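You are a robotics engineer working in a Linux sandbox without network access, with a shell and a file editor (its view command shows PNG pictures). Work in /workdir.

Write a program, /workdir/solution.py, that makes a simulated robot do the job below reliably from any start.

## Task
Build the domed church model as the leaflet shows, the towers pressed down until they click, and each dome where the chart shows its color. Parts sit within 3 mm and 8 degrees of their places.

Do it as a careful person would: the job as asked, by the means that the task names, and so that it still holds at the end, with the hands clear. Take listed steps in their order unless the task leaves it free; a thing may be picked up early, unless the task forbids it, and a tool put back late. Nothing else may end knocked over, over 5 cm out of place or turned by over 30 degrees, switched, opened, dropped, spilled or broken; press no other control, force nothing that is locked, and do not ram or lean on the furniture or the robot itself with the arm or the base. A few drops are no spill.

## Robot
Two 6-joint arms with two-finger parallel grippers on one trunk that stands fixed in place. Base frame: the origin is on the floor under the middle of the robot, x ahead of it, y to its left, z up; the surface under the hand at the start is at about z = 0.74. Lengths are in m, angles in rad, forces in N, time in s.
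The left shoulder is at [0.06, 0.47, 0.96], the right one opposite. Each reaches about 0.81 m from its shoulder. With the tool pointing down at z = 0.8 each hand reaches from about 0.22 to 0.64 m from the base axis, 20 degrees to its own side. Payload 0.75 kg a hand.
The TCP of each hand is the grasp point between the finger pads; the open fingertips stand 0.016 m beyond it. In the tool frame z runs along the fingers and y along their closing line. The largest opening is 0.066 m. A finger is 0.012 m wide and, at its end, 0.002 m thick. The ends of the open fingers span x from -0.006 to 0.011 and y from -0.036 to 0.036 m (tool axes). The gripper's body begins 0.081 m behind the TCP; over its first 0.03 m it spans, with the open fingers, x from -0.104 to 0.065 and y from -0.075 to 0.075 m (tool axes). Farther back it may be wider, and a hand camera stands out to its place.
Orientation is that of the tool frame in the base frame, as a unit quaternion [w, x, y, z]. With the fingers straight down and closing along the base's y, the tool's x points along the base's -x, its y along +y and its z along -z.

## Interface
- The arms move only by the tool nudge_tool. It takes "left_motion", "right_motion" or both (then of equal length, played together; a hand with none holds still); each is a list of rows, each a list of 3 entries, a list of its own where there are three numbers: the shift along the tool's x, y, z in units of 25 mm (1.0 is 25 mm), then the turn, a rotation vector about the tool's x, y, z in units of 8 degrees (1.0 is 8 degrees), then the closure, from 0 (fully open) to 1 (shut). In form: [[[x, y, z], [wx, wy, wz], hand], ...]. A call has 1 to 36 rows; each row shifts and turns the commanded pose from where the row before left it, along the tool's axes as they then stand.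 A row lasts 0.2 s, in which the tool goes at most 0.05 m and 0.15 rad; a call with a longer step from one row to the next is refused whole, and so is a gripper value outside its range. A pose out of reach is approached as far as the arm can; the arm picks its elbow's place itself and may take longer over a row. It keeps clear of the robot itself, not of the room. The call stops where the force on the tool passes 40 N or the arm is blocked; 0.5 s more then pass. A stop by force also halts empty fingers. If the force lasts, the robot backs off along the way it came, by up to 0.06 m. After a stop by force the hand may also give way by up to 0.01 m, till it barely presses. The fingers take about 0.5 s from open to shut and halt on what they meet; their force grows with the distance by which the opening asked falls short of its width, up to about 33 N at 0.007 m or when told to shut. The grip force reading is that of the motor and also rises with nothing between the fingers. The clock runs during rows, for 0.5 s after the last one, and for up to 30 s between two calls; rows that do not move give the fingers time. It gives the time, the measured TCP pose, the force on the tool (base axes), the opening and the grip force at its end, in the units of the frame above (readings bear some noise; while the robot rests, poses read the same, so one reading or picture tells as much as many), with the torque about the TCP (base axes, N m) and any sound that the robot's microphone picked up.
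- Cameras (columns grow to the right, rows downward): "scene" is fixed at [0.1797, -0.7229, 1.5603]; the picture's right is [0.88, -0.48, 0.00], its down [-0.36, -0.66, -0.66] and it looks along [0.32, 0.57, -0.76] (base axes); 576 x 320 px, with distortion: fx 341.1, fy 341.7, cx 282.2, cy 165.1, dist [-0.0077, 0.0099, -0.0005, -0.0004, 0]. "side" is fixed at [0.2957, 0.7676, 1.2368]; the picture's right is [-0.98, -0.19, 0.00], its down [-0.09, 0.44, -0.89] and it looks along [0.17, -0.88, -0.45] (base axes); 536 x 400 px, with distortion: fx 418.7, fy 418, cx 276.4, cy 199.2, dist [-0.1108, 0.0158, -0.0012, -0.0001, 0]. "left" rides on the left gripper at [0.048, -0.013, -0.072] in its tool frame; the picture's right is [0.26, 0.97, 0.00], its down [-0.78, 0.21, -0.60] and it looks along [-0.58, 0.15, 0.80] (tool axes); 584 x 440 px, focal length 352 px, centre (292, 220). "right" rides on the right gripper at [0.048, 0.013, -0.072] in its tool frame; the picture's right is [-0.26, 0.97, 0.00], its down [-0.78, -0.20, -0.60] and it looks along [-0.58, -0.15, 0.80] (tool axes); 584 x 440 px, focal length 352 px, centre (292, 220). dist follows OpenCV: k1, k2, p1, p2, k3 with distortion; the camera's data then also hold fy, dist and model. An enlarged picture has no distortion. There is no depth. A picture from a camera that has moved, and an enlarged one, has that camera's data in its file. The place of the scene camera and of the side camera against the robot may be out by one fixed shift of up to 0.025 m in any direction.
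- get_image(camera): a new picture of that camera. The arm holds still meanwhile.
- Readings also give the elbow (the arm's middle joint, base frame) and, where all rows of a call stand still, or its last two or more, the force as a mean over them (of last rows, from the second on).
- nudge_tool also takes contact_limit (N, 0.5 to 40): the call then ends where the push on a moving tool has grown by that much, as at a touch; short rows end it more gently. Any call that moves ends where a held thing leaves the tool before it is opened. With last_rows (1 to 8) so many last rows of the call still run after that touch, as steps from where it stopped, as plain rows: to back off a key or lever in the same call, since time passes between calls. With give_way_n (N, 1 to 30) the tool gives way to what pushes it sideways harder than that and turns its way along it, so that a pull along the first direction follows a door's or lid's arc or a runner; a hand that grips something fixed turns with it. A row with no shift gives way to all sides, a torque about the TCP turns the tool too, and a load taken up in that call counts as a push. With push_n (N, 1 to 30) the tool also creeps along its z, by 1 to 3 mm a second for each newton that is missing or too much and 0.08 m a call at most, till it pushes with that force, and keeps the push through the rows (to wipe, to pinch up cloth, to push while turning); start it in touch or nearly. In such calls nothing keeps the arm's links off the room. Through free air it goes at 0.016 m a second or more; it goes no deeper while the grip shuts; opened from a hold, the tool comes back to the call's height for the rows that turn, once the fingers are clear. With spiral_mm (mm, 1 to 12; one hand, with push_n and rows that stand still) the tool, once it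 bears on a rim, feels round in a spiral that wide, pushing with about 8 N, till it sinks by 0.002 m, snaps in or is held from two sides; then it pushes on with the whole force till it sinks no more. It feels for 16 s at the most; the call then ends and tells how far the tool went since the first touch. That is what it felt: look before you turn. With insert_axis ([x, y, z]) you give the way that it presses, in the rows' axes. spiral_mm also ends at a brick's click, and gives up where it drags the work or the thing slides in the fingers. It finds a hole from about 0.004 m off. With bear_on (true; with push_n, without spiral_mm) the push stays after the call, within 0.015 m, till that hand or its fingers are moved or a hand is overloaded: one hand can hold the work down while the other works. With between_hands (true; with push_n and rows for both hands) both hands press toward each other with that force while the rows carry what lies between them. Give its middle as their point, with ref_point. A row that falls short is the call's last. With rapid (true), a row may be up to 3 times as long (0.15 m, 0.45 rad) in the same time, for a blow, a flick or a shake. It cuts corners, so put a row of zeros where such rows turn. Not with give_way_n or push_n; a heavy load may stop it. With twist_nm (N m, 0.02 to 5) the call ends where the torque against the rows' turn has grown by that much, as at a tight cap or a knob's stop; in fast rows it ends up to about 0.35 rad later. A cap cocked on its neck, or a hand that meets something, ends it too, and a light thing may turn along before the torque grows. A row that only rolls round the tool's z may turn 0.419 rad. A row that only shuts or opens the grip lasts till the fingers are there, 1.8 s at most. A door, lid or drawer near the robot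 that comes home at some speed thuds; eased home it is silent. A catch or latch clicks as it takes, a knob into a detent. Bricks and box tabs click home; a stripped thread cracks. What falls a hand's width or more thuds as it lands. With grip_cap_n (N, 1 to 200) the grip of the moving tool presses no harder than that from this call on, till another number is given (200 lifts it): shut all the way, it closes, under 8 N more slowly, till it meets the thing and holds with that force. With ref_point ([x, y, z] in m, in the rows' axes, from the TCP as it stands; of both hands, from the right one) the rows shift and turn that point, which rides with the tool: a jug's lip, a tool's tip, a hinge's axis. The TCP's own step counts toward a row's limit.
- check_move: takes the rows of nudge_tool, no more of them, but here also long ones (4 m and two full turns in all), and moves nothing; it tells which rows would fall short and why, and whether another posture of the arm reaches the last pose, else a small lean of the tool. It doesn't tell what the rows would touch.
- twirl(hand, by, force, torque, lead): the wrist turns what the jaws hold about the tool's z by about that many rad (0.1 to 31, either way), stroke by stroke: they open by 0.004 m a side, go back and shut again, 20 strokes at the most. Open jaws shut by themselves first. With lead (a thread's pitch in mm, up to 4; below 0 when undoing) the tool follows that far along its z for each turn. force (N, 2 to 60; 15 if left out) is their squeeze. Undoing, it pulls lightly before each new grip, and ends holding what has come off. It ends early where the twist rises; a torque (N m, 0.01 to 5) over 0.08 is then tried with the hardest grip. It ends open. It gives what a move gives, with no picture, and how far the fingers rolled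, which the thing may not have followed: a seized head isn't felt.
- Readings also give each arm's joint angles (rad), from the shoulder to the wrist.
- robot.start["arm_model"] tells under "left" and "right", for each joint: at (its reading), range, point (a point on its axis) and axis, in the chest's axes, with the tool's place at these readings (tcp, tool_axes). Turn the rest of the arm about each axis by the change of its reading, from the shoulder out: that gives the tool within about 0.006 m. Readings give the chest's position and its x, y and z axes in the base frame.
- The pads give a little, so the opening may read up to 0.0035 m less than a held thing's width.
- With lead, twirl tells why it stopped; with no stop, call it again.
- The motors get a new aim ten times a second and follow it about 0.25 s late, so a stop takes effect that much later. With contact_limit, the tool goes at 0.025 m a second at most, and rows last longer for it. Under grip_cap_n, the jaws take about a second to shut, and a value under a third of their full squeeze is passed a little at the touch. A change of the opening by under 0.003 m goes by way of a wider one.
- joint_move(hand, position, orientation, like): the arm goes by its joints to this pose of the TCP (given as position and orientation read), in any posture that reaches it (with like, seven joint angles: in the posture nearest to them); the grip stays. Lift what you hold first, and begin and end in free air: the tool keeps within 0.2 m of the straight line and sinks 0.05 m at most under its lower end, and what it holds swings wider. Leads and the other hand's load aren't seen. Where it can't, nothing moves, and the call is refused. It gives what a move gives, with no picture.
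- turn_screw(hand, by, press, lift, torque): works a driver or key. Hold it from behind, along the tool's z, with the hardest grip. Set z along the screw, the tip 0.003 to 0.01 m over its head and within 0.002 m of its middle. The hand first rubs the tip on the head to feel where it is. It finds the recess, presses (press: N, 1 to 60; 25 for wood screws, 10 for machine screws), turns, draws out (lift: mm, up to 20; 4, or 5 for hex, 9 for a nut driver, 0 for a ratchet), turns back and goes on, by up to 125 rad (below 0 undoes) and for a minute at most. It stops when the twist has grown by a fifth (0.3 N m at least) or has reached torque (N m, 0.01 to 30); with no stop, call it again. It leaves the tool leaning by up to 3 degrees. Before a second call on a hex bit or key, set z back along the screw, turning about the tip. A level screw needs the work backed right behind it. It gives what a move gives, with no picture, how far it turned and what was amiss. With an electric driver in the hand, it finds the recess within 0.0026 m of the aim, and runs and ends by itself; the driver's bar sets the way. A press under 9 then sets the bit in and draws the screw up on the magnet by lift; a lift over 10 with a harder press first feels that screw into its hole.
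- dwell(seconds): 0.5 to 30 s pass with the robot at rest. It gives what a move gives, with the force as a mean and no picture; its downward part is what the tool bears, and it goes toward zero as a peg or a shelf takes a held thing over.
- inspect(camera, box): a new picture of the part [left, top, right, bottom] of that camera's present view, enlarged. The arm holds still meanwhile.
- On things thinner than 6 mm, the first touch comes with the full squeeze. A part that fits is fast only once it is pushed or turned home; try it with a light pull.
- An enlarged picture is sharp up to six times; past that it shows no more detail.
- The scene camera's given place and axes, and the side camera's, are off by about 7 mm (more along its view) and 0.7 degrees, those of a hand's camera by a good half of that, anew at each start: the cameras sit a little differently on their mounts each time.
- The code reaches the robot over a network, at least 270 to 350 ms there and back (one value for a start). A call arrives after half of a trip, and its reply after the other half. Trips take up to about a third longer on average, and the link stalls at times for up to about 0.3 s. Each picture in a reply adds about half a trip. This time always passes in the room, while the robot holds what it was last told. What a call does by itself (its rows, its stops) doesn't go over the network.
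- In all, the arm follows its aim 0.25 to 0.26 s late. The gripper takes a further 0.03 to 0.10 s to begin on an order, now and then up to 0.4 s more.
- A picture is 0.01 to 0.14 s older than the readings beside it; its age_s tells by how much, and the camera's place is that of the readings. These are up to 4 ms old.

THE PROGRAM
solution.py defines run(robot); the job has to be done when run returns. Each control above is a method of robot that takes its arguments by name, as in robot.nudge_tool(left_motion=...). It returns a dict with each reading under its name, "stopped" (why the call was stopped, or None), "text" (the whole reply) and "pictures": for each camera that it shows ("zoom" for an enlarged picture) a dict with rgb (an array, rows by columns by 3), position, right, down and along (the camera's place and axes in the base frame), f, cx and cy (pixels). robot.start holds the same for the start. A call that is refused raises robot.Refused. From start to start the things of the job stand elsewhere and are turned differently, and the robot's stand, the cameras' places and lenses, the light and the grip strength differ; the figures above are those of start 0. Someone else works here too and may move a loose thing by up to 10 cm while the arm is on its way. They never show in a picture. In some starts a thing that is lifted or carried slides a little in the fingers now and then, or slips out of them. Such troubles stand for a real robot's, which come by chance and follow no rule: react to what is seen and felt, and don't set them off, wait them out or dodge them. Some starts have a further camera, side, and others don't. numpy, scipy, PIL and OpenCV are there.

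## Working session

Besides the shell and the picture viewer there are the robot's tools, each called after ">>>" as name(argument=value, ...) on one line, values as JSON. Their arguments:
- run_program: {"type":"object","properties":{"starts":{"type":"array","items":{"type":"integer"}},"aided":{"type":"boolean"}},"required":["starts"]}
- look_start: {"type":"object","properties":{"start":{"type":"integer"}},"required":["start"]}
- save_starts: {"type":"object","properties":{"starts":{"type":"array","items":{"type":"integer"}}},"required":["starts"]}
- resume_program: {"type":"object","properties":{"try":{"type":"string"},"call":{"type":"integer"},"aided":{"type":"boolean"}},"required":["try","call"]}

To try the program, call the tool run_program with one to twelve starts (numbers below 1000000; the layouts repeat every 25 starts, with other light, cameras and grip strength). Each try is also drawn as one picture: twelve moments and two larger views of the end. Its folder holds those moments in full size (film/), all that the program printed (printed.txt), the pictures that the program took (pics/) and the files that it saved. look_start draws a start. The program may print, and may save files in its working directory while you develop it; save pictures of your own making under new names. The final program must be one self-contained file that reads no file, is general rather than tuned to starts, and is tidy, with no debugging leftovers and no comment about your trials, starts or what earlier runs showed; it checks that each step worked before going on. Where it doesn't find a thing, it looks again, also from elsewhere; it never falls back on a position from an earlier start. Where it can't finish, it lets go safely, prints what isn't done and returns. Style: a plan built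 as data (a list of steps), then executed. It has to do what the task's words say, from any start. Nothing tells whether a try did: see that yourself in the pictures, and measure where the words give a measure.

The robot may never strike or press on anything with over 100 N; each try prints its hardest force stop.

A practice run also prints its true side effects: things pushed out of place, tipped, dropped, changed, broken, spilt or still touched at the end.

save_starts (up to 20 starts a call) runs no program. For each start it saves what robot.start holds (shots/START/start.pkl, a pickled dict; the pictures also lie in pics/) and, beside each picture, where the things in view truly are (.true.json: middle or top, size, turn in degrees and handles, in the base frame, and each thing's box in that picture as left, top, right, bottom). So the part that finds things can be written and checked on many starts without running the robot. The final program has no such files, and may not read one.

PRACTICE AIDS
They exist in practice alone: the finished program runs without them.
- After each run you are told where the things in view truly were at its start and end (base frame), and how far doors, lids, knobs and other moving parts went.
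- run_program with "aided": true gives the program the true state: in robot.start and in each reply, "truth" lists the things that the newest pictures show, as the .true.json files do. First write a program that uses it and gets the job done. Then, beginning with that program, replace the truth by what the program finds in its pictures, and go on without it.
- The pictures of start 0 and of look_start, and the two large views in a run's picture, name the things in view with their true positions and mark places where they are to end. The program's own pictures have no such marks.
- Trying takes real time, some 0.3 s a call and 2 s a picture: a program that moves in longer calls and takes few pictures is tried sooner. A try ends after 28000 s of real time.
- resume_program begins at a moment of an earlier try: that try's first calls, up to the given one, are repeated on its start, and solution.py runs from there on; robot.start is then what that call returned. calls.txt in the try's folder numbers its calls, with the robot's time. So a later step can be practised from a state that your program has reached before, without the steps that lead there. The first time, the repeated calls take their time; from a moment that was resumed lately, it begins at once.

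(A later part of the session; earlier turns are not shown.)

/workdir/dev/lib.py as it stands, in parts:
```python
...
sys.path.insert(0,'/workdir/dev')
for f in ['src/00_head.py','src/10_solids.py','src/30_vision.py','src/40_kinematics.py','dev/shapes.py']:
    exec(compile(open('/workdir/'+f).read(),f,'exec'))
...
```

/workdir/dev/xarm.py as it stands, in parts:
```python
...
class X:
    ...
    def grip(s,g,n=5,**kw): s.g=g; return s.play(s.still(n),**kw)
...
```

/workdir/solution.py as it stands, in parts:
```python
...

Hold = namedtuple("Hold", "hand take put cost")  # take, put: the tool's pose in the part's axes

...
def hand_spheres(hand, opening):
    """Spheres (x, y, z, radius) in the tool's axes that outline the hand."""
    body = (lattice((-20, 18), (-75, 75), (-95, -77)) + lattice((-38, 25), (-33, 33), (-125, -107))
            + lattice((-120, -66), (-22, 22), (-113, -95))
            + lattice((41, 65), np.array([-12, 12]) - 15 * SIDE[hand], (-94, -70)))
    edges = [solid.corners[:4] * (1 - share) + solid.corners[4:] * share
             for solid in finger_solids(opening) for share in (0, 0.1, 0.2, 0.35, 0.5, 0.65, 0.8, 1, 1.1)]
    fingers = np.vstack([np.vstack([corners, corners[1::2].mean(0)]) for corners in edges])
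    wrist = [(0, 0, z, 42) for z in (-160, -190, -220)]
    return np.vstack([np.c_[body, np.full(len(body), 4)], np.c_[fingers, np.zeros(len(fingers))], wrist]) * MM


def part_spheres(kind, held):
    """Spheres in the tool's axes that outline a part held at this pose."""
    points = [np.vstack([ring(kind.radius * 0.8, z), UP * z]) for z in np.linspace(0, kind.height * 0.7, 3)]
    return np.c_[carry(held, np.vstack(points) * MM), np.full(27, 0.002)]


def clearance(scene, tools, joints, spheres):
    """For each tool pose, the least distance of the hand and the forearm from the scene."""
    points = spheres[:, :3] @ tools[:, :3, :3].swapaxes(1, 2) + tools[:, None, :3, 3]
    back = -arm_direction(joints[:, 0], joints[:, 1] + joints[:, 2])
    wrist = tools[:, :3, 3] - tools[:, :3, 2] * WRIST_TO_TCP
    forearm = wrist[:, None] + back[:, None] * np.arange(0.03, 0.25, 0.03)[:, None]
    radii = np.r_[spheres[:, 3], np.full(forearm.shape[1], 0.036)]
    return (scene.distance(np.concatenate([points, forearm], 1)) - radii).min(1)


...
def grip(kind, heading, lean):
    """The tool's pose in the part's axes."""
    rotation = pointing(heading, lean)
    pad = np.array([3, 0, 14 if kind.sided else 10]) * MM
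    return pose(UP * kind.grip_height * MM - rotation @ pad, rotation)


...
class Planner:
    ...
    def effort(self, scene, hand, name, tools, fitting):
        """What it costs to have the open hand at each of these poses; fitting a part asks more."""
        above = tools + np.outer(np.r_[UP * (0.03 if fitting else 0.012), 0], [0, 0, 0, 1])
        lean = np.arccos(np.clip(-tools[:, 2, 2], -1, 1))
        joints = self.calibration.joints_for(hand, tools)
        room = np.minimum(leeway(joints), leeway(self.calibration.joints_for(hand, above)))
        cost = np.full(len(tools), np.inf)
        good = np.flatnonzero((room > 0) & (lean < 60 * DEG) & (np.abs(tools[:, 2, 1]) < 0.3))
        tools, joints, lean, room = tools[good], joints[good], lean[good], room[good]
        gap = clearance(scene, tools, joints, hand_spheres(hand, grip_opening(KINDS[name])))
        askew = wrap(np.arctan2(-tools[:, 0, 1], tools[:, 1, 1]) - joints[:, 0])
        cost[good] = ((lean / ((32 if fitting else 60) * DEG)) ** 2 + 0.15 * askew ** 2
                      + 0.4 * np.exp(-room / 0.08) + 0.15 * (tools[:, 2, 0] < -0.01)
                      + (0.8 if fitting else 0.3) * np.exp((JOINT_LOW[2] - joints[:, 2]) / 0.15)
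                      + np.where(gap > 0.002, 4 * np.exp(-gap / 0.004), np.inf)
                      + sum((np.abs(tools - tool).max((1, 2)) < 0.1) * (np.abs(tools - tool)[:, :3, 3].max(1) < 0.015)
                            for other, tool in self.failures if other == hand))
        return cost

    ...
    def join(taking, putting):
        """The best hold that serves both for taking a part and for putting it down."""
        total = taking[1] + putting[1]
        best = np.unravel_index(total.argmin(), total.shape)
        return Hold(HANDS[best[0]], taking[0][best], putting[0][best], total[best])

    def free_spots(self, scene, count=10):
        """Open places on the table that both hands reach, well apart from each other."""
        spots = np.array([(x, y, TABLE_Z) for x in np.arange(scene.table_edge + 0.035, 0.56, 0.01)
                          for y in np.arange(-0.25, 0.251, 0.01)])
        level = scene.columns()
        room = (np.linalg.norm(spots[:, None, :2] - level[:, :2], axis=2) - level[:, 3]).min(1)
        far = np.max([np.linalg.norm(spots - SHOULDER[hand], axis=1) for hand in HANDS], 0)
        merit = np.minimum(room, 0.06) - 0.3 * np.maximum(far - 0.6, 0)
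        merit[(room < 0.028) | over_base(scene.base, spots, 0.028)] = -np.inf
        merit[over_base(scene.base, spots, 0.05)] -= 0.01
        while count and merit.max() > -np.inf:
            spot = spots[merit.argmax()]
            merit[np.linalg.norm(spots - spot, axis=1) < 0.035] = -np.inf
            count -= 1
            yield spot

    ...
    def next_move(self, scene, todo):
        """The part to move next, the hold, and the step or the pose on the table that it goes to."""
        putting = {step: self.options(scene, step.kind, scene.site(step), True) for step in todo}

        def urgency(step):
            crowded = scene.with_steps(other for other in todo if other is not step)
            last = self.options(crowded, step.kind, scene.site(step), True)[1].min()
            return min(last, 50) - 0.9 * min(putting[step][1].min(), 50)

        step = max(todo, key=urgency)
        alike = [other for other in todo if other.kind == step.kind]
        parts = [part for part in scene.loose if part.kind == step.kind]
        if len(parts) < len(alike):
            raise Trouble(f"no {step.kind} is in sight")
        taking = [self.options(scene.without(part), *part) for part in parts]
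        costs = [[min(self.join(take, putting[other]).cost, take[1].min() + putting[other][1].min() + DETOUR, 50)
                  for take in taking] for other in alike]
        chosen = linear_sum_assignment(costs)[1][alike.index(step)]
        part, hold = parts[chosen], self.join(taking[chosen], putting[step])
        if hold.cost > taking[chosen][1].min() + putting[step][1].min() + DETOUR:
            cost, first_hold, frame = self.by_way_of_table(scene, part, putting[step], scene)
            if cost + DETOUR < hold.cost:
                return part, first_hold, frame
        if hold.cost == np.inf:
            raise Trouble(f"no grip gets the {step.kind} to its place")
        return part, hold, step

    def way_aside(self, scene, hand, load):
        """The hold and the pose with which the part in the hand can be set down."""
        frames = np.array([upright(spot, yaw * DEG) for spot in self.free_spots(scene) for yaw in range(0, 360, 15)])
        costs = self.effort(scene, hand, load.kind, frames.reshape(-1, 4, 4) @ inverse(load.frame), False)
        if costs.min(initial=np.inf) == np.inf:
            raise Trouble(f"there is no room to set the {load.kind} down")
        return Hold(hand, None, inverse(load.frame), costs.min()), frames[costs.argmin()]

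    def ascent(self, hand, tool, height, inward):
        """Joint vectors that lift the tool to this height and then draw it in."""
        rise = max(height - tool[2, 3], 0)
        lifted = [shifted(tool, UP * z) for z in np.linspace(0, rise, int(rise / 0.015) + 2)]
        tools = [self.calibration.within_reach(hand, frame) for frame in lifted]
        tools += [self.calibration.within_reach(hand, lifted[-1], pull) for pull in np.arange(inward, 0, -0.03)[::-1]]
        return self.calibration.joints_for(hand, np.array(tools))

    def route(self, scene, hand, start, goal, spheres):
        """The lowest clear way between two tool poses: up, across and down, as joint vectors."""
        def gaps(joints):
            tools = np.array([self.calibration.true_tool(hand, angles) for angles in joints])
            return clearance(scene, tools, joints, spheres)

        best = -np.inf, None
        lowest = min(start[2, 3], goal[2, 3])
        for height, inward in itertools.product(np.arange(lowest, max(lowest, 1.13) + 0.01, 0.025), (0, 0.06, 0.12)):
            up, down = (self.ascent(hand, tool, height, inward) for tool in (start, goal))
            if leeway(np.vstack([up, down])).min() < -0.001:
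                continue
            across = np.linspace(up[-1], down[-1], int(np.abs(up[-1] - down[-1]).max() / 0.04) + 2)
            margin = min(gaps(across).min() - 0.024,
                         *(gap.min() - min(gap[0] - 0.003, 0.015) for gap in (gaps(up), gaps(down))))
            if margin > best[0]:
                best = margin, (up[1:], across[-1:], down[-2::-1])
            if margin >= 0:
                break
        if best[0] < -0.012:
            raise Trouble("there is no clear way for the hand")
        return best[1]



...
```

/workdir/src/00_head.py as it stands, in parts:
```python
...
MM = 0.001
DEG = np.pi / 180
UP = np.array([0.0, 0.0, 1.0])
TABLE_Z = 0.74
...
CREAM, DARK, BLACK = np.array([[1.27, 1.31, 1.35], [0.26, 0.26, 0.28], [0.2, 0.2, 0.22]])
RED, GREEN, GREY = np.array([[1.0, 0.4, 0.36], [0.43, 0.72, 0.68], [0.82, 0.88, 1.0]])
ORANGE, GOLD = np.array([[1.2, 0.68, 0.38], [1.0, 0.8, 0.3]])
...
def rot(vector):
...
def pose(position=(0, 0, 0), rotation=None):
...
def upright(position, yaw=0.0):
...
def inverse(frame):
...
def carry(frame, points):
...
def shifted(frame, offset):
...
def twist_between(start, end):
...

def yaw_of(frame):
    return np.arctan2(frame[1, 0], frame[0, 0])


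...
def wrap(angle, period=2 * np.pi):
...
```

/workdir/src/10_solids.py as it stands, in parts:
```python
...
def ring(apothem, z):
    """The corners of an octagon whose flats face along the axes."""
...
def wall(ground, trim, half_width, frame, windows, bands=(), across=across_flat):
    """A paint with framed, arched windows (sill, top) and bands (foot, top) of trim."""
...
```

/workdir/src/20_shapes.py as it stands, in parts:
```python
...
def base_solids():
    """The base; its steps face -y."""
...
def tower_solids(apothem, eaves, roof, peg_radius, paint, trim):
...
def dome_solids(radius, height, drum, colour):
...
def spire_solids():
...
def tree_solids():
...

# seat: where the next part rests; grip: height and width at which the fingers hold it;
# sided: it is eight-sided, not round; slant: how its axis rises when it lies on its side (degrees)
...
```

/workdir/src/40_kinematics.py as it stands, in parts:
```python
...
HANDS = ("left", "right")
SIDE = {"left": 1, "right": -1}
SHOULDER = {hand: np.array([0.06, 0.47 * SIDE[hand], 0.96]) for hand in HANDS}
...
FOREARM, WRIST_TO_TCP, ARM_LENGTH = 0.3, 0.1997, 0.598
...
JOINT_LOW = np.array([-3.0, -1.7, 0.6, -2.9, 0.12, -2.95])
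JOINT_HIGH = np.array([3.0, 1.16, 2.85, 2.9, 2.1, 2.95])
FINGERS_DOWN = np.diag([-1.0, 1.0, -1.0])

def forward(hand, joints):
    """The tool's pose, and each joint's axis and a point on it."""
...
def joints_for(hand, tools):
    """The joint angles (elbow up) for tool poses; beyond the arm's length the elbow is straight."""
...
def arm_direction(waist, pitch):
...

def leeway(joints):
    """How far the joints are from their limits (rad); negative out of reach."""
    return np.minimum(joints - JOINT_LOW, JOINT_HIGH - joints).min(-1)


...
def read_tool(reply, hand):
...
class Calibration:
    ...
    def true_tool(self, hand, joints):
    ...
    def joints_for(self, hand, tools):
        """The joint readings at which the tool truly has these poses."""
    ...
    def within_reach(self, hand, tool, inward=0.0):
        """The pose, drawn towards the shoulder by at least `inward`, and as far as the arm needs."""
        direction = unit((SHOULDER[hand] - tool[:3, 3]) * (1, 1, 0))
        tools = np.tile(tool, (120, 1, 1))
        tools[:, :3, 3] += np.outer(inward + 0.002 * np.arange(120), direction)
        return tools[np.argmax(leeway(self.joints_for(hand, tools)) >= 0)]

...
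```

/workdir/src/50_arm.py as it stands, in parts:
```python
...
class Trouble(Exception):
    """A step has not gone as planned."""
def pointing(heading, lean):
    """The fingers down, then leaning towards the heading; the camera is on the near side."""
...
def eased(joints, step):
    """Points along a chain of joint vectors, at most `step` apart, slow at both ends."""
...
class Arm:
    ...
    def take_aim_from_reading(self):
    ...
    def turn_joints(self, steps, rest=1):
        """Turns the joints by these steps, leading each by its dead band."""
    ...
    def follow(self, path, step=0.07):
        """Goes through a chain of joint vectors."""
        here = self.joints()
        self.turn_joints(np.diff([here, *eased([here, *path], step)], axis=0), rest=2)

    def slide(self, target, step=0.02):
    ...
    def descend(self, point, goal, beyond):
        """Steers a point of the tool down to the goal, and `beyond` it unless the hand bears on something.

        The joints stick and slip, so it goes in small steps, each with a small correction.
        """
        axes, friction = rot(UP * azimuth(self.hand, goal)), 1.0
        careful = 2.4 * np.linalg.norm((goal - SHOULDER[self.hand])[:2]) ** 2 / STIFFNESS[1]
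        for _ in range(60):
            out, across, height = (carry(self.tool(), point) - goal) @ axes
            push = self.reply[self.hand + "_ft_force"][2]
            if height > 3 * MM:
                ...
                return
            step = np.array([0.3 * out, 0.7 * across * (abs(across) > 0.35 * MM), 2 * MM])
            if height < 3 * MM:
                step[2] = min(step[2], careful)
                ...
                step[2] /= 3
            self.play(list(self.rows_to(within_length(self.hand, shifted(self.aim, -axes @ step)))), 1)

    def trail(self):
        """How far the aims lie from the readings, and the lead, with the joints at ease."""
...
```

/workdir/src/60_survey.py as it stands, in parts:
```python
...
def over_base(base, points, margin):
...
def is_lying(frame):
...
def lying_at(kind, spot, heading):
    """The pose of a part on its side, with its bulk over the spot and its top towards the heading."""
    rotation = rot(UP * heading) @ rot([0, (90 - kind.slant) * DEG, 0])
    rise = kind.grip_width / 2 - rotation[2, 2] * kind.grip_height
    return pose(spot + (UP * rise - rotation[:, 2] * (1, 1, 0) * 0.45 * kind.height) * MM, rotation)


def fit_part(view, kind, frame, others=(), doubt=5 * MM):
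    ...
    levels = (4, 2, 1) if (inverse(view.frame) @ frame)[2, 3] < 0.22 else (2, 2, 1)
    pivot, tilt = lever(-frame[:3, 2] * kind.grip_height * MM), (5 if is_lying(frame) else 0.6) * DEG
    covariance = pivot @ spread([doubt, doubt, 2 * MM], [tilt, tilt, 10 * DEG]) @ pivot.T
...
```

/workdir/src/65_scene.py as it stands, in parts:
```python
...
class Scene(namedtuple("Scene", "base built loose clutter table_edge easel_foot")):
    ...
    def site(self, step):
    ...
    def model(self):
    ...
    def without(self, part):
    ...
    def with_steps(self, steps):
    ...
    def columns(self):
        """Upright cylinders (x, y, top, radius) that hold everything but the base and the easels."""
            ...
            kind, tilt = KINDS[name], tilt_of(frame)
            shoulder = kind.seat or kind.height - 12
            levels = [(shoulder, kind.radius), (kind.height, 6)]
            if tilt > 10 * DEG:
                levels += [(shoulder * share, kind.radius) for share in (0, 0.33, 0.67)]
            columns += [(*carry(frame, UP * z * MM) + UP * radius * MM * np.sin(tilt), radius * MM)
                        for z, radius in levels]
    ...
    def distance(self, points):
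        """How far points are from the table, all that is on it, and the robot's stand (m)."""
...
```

```bash
cd /workdir; cp -r src src_old3; python - <<'EOF'
import re
def sub(path,old,new,count=1):
    s=open(path).read(); assert old in s,(path,old[:60]); open(path,'w').write(s.replace(old,new) if count==0 else s.replace(old,new,count))
# ---- shapes
s=open('src/20_shapes.py').read()
s=s[:s.index('# seat: where the next part rests')]+'''# Where the pads meet a part: at which height and width, how far out along the fingers,
# and by how much the height may be missed
Grip = namedtuple("Grip", "height width depth play")


class Kind(namedtuple("Kind", "solids outline seat body tip slant")):
    """A kind of part.

    outline: cylinders (top, radius) that hold it; seat: the height at which the next part rests;
    body, tip: the usual grip, and one for places that the hand cannot get down to;
    slant: how its axis rises when it lies on its side (degrees).
    """

    radius = property(lambda self: self.outline[0][1])
    height = property(lambda self: self.outline[-1][0])
    sided = property(lambda self: self.seat is not None)


def tower(apothem, eaves, roof, peg_radius, paint, trim, grip_height):
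    outline = [(roof - 2, (apothem + 0.8) * 1.08), (roof, apothem * 0.85), (roof + 9, peg_radius)]
    return Kind(tower_solids(apothem, eaves, roof, peg_radius, paint, trim), outline, roof,
                Grip(grip_height, 2 * apothem, 14, 2.7), Grip(roof + 8, 2 * peg_radius, 14, 1.5), 1)


def dome(radius, height, drum, colour, grip_height):
    outline = np.array([(0.52, 1), (0.62, 0.86), (0.72, 0.6), (1, 0.28)]) * (height, radius)
    return Kind(dome_solids(radius, height, drum, colour), outline, None,
                Grip(grip_height, 2 * radius, 10, 2.7), Grip(height - 7.5, 4.9, 13, 1.5), 12)


SHORT_WALL = wall(CREAM * 0.95, RED, 2.2, 1.3, [(8, 27)], [(2.7, 4)])
TALL_WALL = wall(RED, CREAM * 0.95, 2.7, 1.4, [(9, 24), (35.5, 50.5)], [(3, 4.6), (31, 32.6)])
CENTRAL_WALL = wall(ORANGE, CREAM * 0.95, 3.1, 1.6, [(8, 20), (31, 43), (54, 66)],
                    [(2.8, 4.8), (25.2, 27.2), (47.6, 49.6)])
SMALL_DOMES = {"pink": (1.25, 0.85, 1.05), "purple": (0.7, 0.5, 0.95),
               "teal": (0.35, 0.85, 0.92), "yellow": (1.3, 1.1, 0.4)}
LARGE_DOMES = {"orange": (1.0, 0.68, 0.36), "blue": (0.5, 0.65, 1.1),
               "green": (0.6, 0.82, 0.4), "red": (1.1, 0.6, 0.58)}

BASE = base_solids()
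KINDS = {
    "short tower": tower(14.3, 38, 46, 3.4, SHORT_WALL, RED, 26),
    "tall tower": tower(17.1, 58.5, 67.5, 4.9, TALL_WALL, CREAM * 0.95, 44),
    "central tower": tower(20.3, 76, 85, 6.6, CENTRAL_WALL, CREAM * 0.95, 62),
    "tent spire": Kind(spire_solids(), [(25, 15.5), (40, 13.5), (57.5, 10.5), (67, 3.5)], 57.5,
                       Grip(10, 28.6, 14, 1.8), Grip(66, 6.5, 14, 1.5), -7),
    "tree": Kind(tree_solids(), [(35, 16.5), (44, 13)], None, Grip(26, 32, 13, 2), None, 12),
    "gold dome": dome(11.4, 46, 7.4, GOLD, 20),
    **{f"{name} dome": dome(14.3, 52, 9.5, colour, 22) for name, colour in SMALL_DOMES.items()},
    **{f"{name} dome": dome(18.1, 60, 12, colour, 24) for name, colour in LARGE_DOMES.items()},
}


'''
open('src/20_shapes.py','w').write(s)
# ---- kinematics
sub('src/40_kinematics.py','''def leeway(joints):
    """How far the joints are from their limits (rad); negative out of reach."""
    return np.minimum(joints - JOINT_LOW, JOINT_HIGH - joints).min(-1)
''','''def leeway(joints, which=slice(6)):
    """How far the joints are from their limits (rad); negative out of reach."""
    return np.minimum(joints - JOINT_LOW, JOINT_HIGH - joints)[..., which].min(-1)
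''')
sub('src/40_kinematics.py','np.argmax(leeway(self.joints_for(hand, tools)) >= 0)','np.argmax(leeway(self.joints_for(hand, tools), BENDING) >= 0)')
sub('src/40_kinematics.py','FINGERS_DOWN =','BENDING = [1, 2, 4]  # the joints that bend, not twist, the arm\nFINGERS_DOWN =')
# ---- arm
sub('src/00_head.py','''def yaw_of(frame):''','''def far_apart(first, second, distance, angle):
    return (np.linalg.norm(twist_between(first, second).reshape(2, 3), axis=1) > (distance, angle)).any()


def yaw_of(frame):''')
sub('src/50_arm.py','''        here = self.joints()
        self.turn_joints(np.diff([here, *eased([here, *path], step)], axis=0), rest=2)
''','''        for _ in range(3):
            if far_apart(self.aim, read_tool(self.reply, self.hand), 0.025, 5 * DEG):
                self.take_aim_from_reading()  # the robot gives up an aim that it cannot reach
            here = self.joints()
            self.turn_joints(np.diff([here, *eased([here, *path], step)], axis=0), rest=2)
            path = path[-1:]
            if not far_apart(forward(self.hand, path[0])[0], read_tool(self.reply, self.hand), 0.025, 6 * DEG):
                return
        raise Trouble("the arm does not get where it is sent")
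''')
sub('src/50_arm.py','''        for _ in range(60):
            out, across''','''        for _ in range(90):
            out, across''')
sub('src/50_arm.py','''                return
            step = np.array''','''                return
            if far_apart(self.aim, read_tool(self.reply, self.hand), 0.03, 6 * DEG):
                break
            step = np.array''')
sub('src/50_arm.py','''shifted(self.aim, -axes @ step)))), 1)
''','''shifted(self.aim, -axes @ step)))), 1)
        raise Trouble("the hand does not get down")
''')
# ---- survey
sub('src/60_survey.py','rise = kind.grip_width / 2 - rotation[2, 2] * kind.grip_height','rise = kind.body.width / 2 - rotation[2, 2] * kind.body.height')
sub('src/60_survey.py','kind.grip_height * MM), (5','kind.body.height * MM), (5')
# ---- scene
sub('src/65_scene.py','''            shoulder = kind.seat or kind.height - 12
            levels = [(shoulder, kind.radius), (kind.height, 6)]
            if tilt > 10 * DEG:
                levels += [(shoulder * share, kind.radius) for share in (0, 0.33, 0.67)]
''','''            levels = list(kind.outline)
            if tilt > 10 * DEG:
                levels += [(levels[0][0] * share, kind.radius) for share in (0, 0.25, 0.5, 0.75)]
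''')
EOF
cat > src/70_moves.py <<'EOF'
# ---------------------------------------------------------------------------
# Choosing grips and ways
# ---------------------------------------------------------------------------

LEANS = np.r_[-45, -40, -35, -20:61:5, 80, 95] * DEG  # the steepest ones serve for parts that have fallen over
ROLLS = np.array([0, -12, 12]) * DEG  # round parts may be held with one finger higher than the other
FINGER_ROOM = 0.014  # how much wider than a part the fingers open
DETOUR = 1.0  # what it costs to set a part down and take it anew
HOPELESS = 50.0

# take, put: the tool's pose in the part's axes; the goal is a step, or a pose on the table
Hold = namedtuple("Hold", "hand grip take put cost")
Move = namedtuple("Move", "part hold goal")
Options = namedtuple("Options", "grips tools costs")


def lattice(xs, ys, zs):
    return list(itertools.product(*(np.linspace(low, high, int((high - low) / 19) + 2)
                                    for low, high in (xs, ys, zs))))


def hand_spheres(hand, opening):
    """Spheres (x, y, z, radius) in the tool's axes that outline the hand."""
    body = (lattice((-20, 18), (-75, 75), (-95, -77)) + lattice((-38, 25), (-33, 33), (-125, -107))
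            + lattice((-120, -66), (-22, 22), (-113, -95))
            + lattice((41, 65), np.array([-12, 12]) - 15 * SIDE[hand], (-94, -70)))
    edges = [solid.corners[:4] * (1 - share) + solid.corners[4:] * share
             for solid in finger_solids(opening) for share in (0, 0.1, 0.2, 0.35, 0.5, 0.65, 0.8, 1, 1.1)]
    fingers = np.vstack([np.vstack([corners, corners[1::2].mean(0)]) for corners in edges])
    wrist = [(0, 0, z, 42) for z in (-160, -190, -220)]
    return np.vstack([np.c_[body, np.full(len(body), 4)], np.c_[fingers, np.zeros(len(fingers))], wrist]) * MM


def part_spheres(kind, held):
    """Spheres in the tool's axes that outline a part held at this pose."""
    points = [np.vstack([ring(kind.radius * 0.8, z), UP * z]) for z in np.linspace(0, kind.height * 0.7, 3)]
    return np.c_[carry(held, np.vstack(points) * MM), np.full(27, 0.002)]


def clearance(scene, tools, joints, spheres):
    """For each tool pose, the least distance of the hand and the forearm from the scene."""
    points = spheres[:, :3] @ tools[:, :3, :3].swapaxes(1, 2) + tools[:, None, :3, 3]
    back = -arm_direction(joints[:, 0], joints[:, 1] + joints[:, 2])
    wrist = tools[:, :3, 3] - tools[:, :3, 2] * WRIST_TO_TCP
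    forearm = wrist[:, None] + back[:, None] * np.arange(0.03, 0.25, 0.03)[:, None]
    radii = np.r_[spheres[:, 3], np.full(forearm.shape[1], 0.036)]
    return (scene.distance(np.concatenate([points, forearm], 1)) - radii).min(1)


def grip_opening(kind):
    return kind.body.width * MM + FINGER_ROOM


def tool_on(grip, heading, lean, roll):
    """The tool's pose in the part's axes."""
    rotation = rot(UP * heading) @ rot([roll, 0, 0]) @ pointing(0, lean)
    return pose((UP * grip.height - rotation @ (3, 0, grip.depth)) * MM, rotation)


@functools.cache
def postures(name):
    """The ways to hold a kind of part: their grips, and for each the tool's poses from all sides."""
    kind = KINDS[name]
    ways = [(kind.body, lean, roll) for roll in ROLLS[:1 if kind.sided else None] for lean in LEANS]
    ways += [(kind.tip, lean, 0) for lean in LEANS if kind.tip]
    headings = np.arange(0, 360, 45 if kind.sided else 15) * DEG
    return ([grip for grip, _, _ in ways],
            np.array([[tool_on(grip, heading, lean, roll) for heading in headings] for grip, lean, roll in ways]))


def join(taking, putting):
    """The best hold that serves both for taking a part and for putting it down."""
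    total = taking.costs + putting.costs
    best = np.unravel_index(total.argmin(), total.shape)
    return Hold(HANDS[best[0]], taking.grips[best[1]], taking.tools[best], putting.tools[best], total[best])


def free_spots(scene, count=10):
    """Open places on the table, well apart from each other; first those that both hands reach."""
    spots = np.array([(x, y, TABLE_Z) for x in np.arange(max(scene.table_edge + 0.035, 0.3), 0.56, 0.01)
                      for y in np.arange(-0.4, 0.401, 0.01)])
    level = scene.columns()
    room = (np.linalg.norm(spots[:, None, :2] - level[:, :2], axis=2) - level[:, 3]).min(1)
    far = np.max([np.linalg.norm(spots - SHOULDER[hand], axis=1) for hand in HANDS], 0)
    merit = np.minimum(room, 0.06) - 0.2 * np.maximum(far - 0.6, 0)
    merit[(room < 0.032) | over_base(scene.base, spots, 0.032)] = -np.inf
    merit[over_base(scene.base, spots, 0.05)] -= 0.01
    while count and merit.max() > -np.inf:
        spot = spots[merit.argmax()]
        merit[np.linalg.norm(spots - spot, axis=1) < 0.04] = -np.inf
        count -= 1
        yield spot


class Planner:
    def __init__(self, calibration):
        self.calibration = calibration
        self.failures = []  # (hand, tool pose) of grips that have not worked

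    def effort(self, scene, hand, name, tools, fitting):
        """What it costs to have the open hand at each of these poses; fitting a part asks more."""
        above = tools + np.outer(np.r_[UP * (0.03 if fitting else 0.012), 0], [0, 0, 0, 1])
        lean, roll = np.arccos(np.clip(-tools[:, 2, 2], -1, 1)), np.abs(tools[:, 2, 1])
        joints = self.calibration.joints_for(hand, tools)
        room = np.minimum(leeway(joints), leeway(self.calibration.joints_for(hand, above)))
        askew = wrap(np.arctan2(-tools[:, 0, 1], tools[:, 1, 1]) - joints[:, 0])
        cost = ((lean / ((32 if fitting else 60) * DEG)) ** 2 + 3 * roll + 0.15 * askew ** 2
                + 0.4 * np.exp(-np.abs(room) / 0.08) + 0.15 * (tools[:, 2, 0] < -0.01)
                + (0.8 if fitting else 0.3) * np.exp((JOINT_LOW[2] - joints[:, 2]) / 0.15))
        for other, tool in self.failures:
            off = np.abs(tools - tool)
            cost += (other == hand) * (off.max((1, 2)) < 0.1) * (off[:, :3, 3].max(1) < 0.015)
        good = (room > 0) & (lean < 64 * DEG) & (roll < 0.3)
        gap = clearance(scene, tools[good], joints[good], hand_spheres(hand, grip_opening(KINDS[name])))
        cost[~good] = np.inf
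        cost[good] += np.where(gap > 0.002, 4 * np.exp(-gap / 0.004), np.inf)
        return cost

    def options(self, scene, name, frame, fitting=False):
        """For each hand and posture, the best side from which to hold a part at this pose, and its cost."""
        grips, tools = postures(name)
        costs = np.array([self.effort(scene, hand, name, (frame @ tools).reshape(-1, 4, 4), fitting)
                          for hand in HANDS]).reshape(2, *tools.shape[:2])
        costs[:, [grip is KINDS[name].tip for grip in grips]] += np.inf if fitting or is_lying(frame) else 0.8
        return Options(grips, tools[np.arange(len(grips)), costs.argmin(2)], costs.min(2))

    def taking(self, scene, part):
        return self.options(scene.without(part), *part)

    def by_way_of(self, scene, part, frames, onward):
        """The best move of the part to one of these poses on the table, and its cost with what follows."""
        taking, best = self.taking(scene, part), (np.inf, None)
        for frame in frames:
            there = self.options(scene.without(part), part.kind, frame)
            hold = join(taking, there)
            if hold.cost + DETOUR < best[0]:
                total = hold.cost + DETOUR + onward(frame, there)
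                best = min(best, (total, Move(part, hold, frame)), key=lambda way: way[0])
        return best

    def by_way_of_table(self, scene, part, onward):
        """The same, for standing the part on a free spot."""
        frames = [upright(spot, np.pi / 8) for spot in free_spots(scene.without(part))]
        return self.by_way_of(scene, part, frames, onward)

    def out_of_the_way(self, scene, part, later):
        """The move that stands the part where it is easily taken in the later scene."""
        return self.by_way_of_table(
            scene, part, lambda frame, _: self.options(later, part.kind, frame).costs.min())[1]

    def turned_round(self, scene, part):
        """The move that lays a fallen part down again, so that it can then be stood up."""
        spots = list(free_spots(scene.without(part), 3))
        standing = [self.options(scene.without(part), part.kind, upright(spot, np.pi / 8)) for spot in spots]
        frames = [lying_at(KINDS[part.kind], spot, heading * DEG) for spot in spots for heading in (135, 180, 225)]
        return self.by_way_of(scene, part, frames, lambda _, there: min(join(there, up).cost for up in standing))[1]

    def rescue(self, scene, todo):
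        """The move, if any is needed, that fetches a part before these steps shut it in behind the model."""
        later = scene.with_steps(todo)._replace(loose=())
        for part in scene.loose:
            if over_base(scene.base, part.frame[:3, 3], 0.12) and not over_base(scene.base, part.frame[:3, 3], 0):
                cost = self.options(later, *part).costs.min()
                if cost > 3 and cost > self.taking(scene, part).costs.min() + DETOUR:
                    return self.out_of_the_way(scene, part, scene.without(part).with_steps(todo))
        return None

    def make_room(self, scene, part):
        """The move, if there is one, that takes away a neighbour which keeps the hand from the part."""
        for other in scene.without(part).loose:
            near = np.linalg.norm(other.frame[:3, 3] - part.frame[:3, 3]) < 0.15
            if near and self.taking(scene.without(other), part).costs.min() < np.inf:
                if move := self.out_of_the_way(scene, other, scene.without(other)):
                    return move
        return None

    def next_step(self, scene, todo):
        """The step that the others would hinder most, a part for it, and the options at both ends."""
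        putting = {step: self.options(scene, step.kind, scene.site(step), True) for step in todo}

        def urgency(step):
            crowded = scene.with_steps(other for other in todo if other is not step)
            last = self.options(crowded, step.kind, scene.site(step), True).costs.min()
            return min(last, HOPELESS) - 0.9 * min(putting[step].costs.min(), HOPELESS)

        step = max(todo, key=urgency)
        alike = [other for other in todo if other.kind == step.kind]
        parts = [part for part in scene.loose if part.kind == step.kind]
        if len(parts) < len(alike):
            raise Trouble(f"a {step.kind} is not in sight")
        taking = [self.taking(scene, part) for part in parts]
        costs = [[min(join(take, putting[other]).cost, least_cost(take, putting[other]), HOPELESS)
                  for take in taking] for other in alike]
        chosen = linear_sum_assignment(costs)[1][alike.index(step)]
        return step, parts[chosen], taking[chosen], putting[step]

    def next_move(self, scene, todo):
        """A part, a hold, and the step or the pose on the table that the part is to go to."""
        if move := self.rescue(scene, todo):
            return move
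        step, part, taking, putting = self.next_step(scene, todo)
        hold = join(taking, putting)
        if hold.cost > least_cost(taking, putting):
            cost, move = self.by_way_of_table(scene, part, lambda _, there: join(there, putting).cost)
            if cost < hold.cost:
                return move
        if hold.cost < np.inf:
            return Move(part, hold, step)
        if taking.costs.min() == np.inf:
            move = self.make_room(scene, part)
        elif is_lying(part.frame):
            move = self.turned_round(scene, part)
        if not move:
            raise Trouble(f"no grip gets the {step.kind} to its place")
        return move

    def way_aside(self, scene, hand, load):
        """The pose on the table at which the part in the hand is best set down."""
        kind, spots = KINDS[load.kind], list(free_spots(scene))
        for place in (upright, functools.partial(lying_at, kind)):
            frames = np.array([place(spot, yaw * DEG) for spot in spots for yaw in range(0, 360, 15)])
            costs = self.effort(scene, hand, load.kind, frames.reshape(-1, 4, 4) @ inverse(load.frame), False)
            if costs.min(initial=np.inf) < np.inf:
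                return frames[costs.argmin()]
        raise Trouble(f"there is no room to set the {load.kind} down")

    def gaps(self, scene, hand, joints, spheres):
        tools = np.array([self.calibration.true_tool(hand, angles) for angles in joints])
        return clearance(scene, tools, joints, spheres)

    def vantage(self, scene, hand, tool, height, spheres):
        """A pose this far over the given one; a leaning hand draws back, so that its camera sees the spot."""
        back = tool[:3, 2] * (1, 1, 0) * height / tool[2, 2] * (tool[2, 0] < 0)
        for share in (1, 0.5, 0):
            line = [self.calibration.within_reach(hand, shifted(tool, offset))
                    for offset in np.linspace(UP * 0.026, UP * height + share * back, 6)]
            joints = self.calibration.joints_for(hand, np.array(line))
            if leeway(joints).min() >= 0 and self.gaps(scene, hand, joints, spheres).min() > 0.008:
                break
        return line[-1]

    def ascent(self, hand, tool, height, inward):
        """Joint vectors that lift the tool to this height and then draw it in."""
        rise = max(height - tool[2, 3], 0)
        lifted = [shifted(tool, UP * z) for z in np.linspace(0, rise, int(rise / 0.015) + 2)]
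        tools = [self.calibration.within_reach(hand, frame) for frame in lifted]
        tools += [self.calibration.within_reach(hand, lifted[-1], pull) for pull in np.arange(inward, 0, -0.03)[::-1]]
        return self.calibration.joints_for(hand, np.array(tools))

    def route(self, scene, hand, start, goal, spheres):
        """The lowest clear way between two tool poses: up, across and down, as joint vectors."""
        best = -np.inf, None
        lowest = min(start[2, 3], goal[2, 3])
        for height, inward in itertools.product(np.arange(lowest, max(lowest, 1.13) + 0.01, 0.025), (0, 0.06, 0.12)):
            up, down = (self.ascent(hand, tool, height, inward) for tool in (start, goal))
            if leeway(np.vstack([up, down])).min() < -0.05:
                continue
            across = np.linspace(up[-1], down[-1], int(np.abs(up[-1] - down[-1]).max() / 0.04) + 2)
            over, *ends = (self.gaps(scene, hand, leg, spheres) for leg in (across, up, down))
            margin = min(over.min() - 0.024, *(gap.min() - min(gap[0] - 0.003, 0.015) for gap in ends))
            if margin > best[0]:
                best = margin, (up[1:], across[-1:], down[-2::-1])
            if margin >= 0:
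                break
        if best[0] < -0.012:
            raise Trouble("there is no clear way for the hand")
        return best[1]


EOF
python - <<'EOF'
p='/workdir/src/70_moves.py'; s=open(p).read()
s=s.replace('''def free_spots(''','''def least_cost(taking, putting):
    """What it costs at the least to change the hold on the way."""
    return taking.costs.min() + DETOUR + putting.costs.min()


def free_spots(''',1)
open(p,'w').write(s)
EOF
```

```text
(no output)
```

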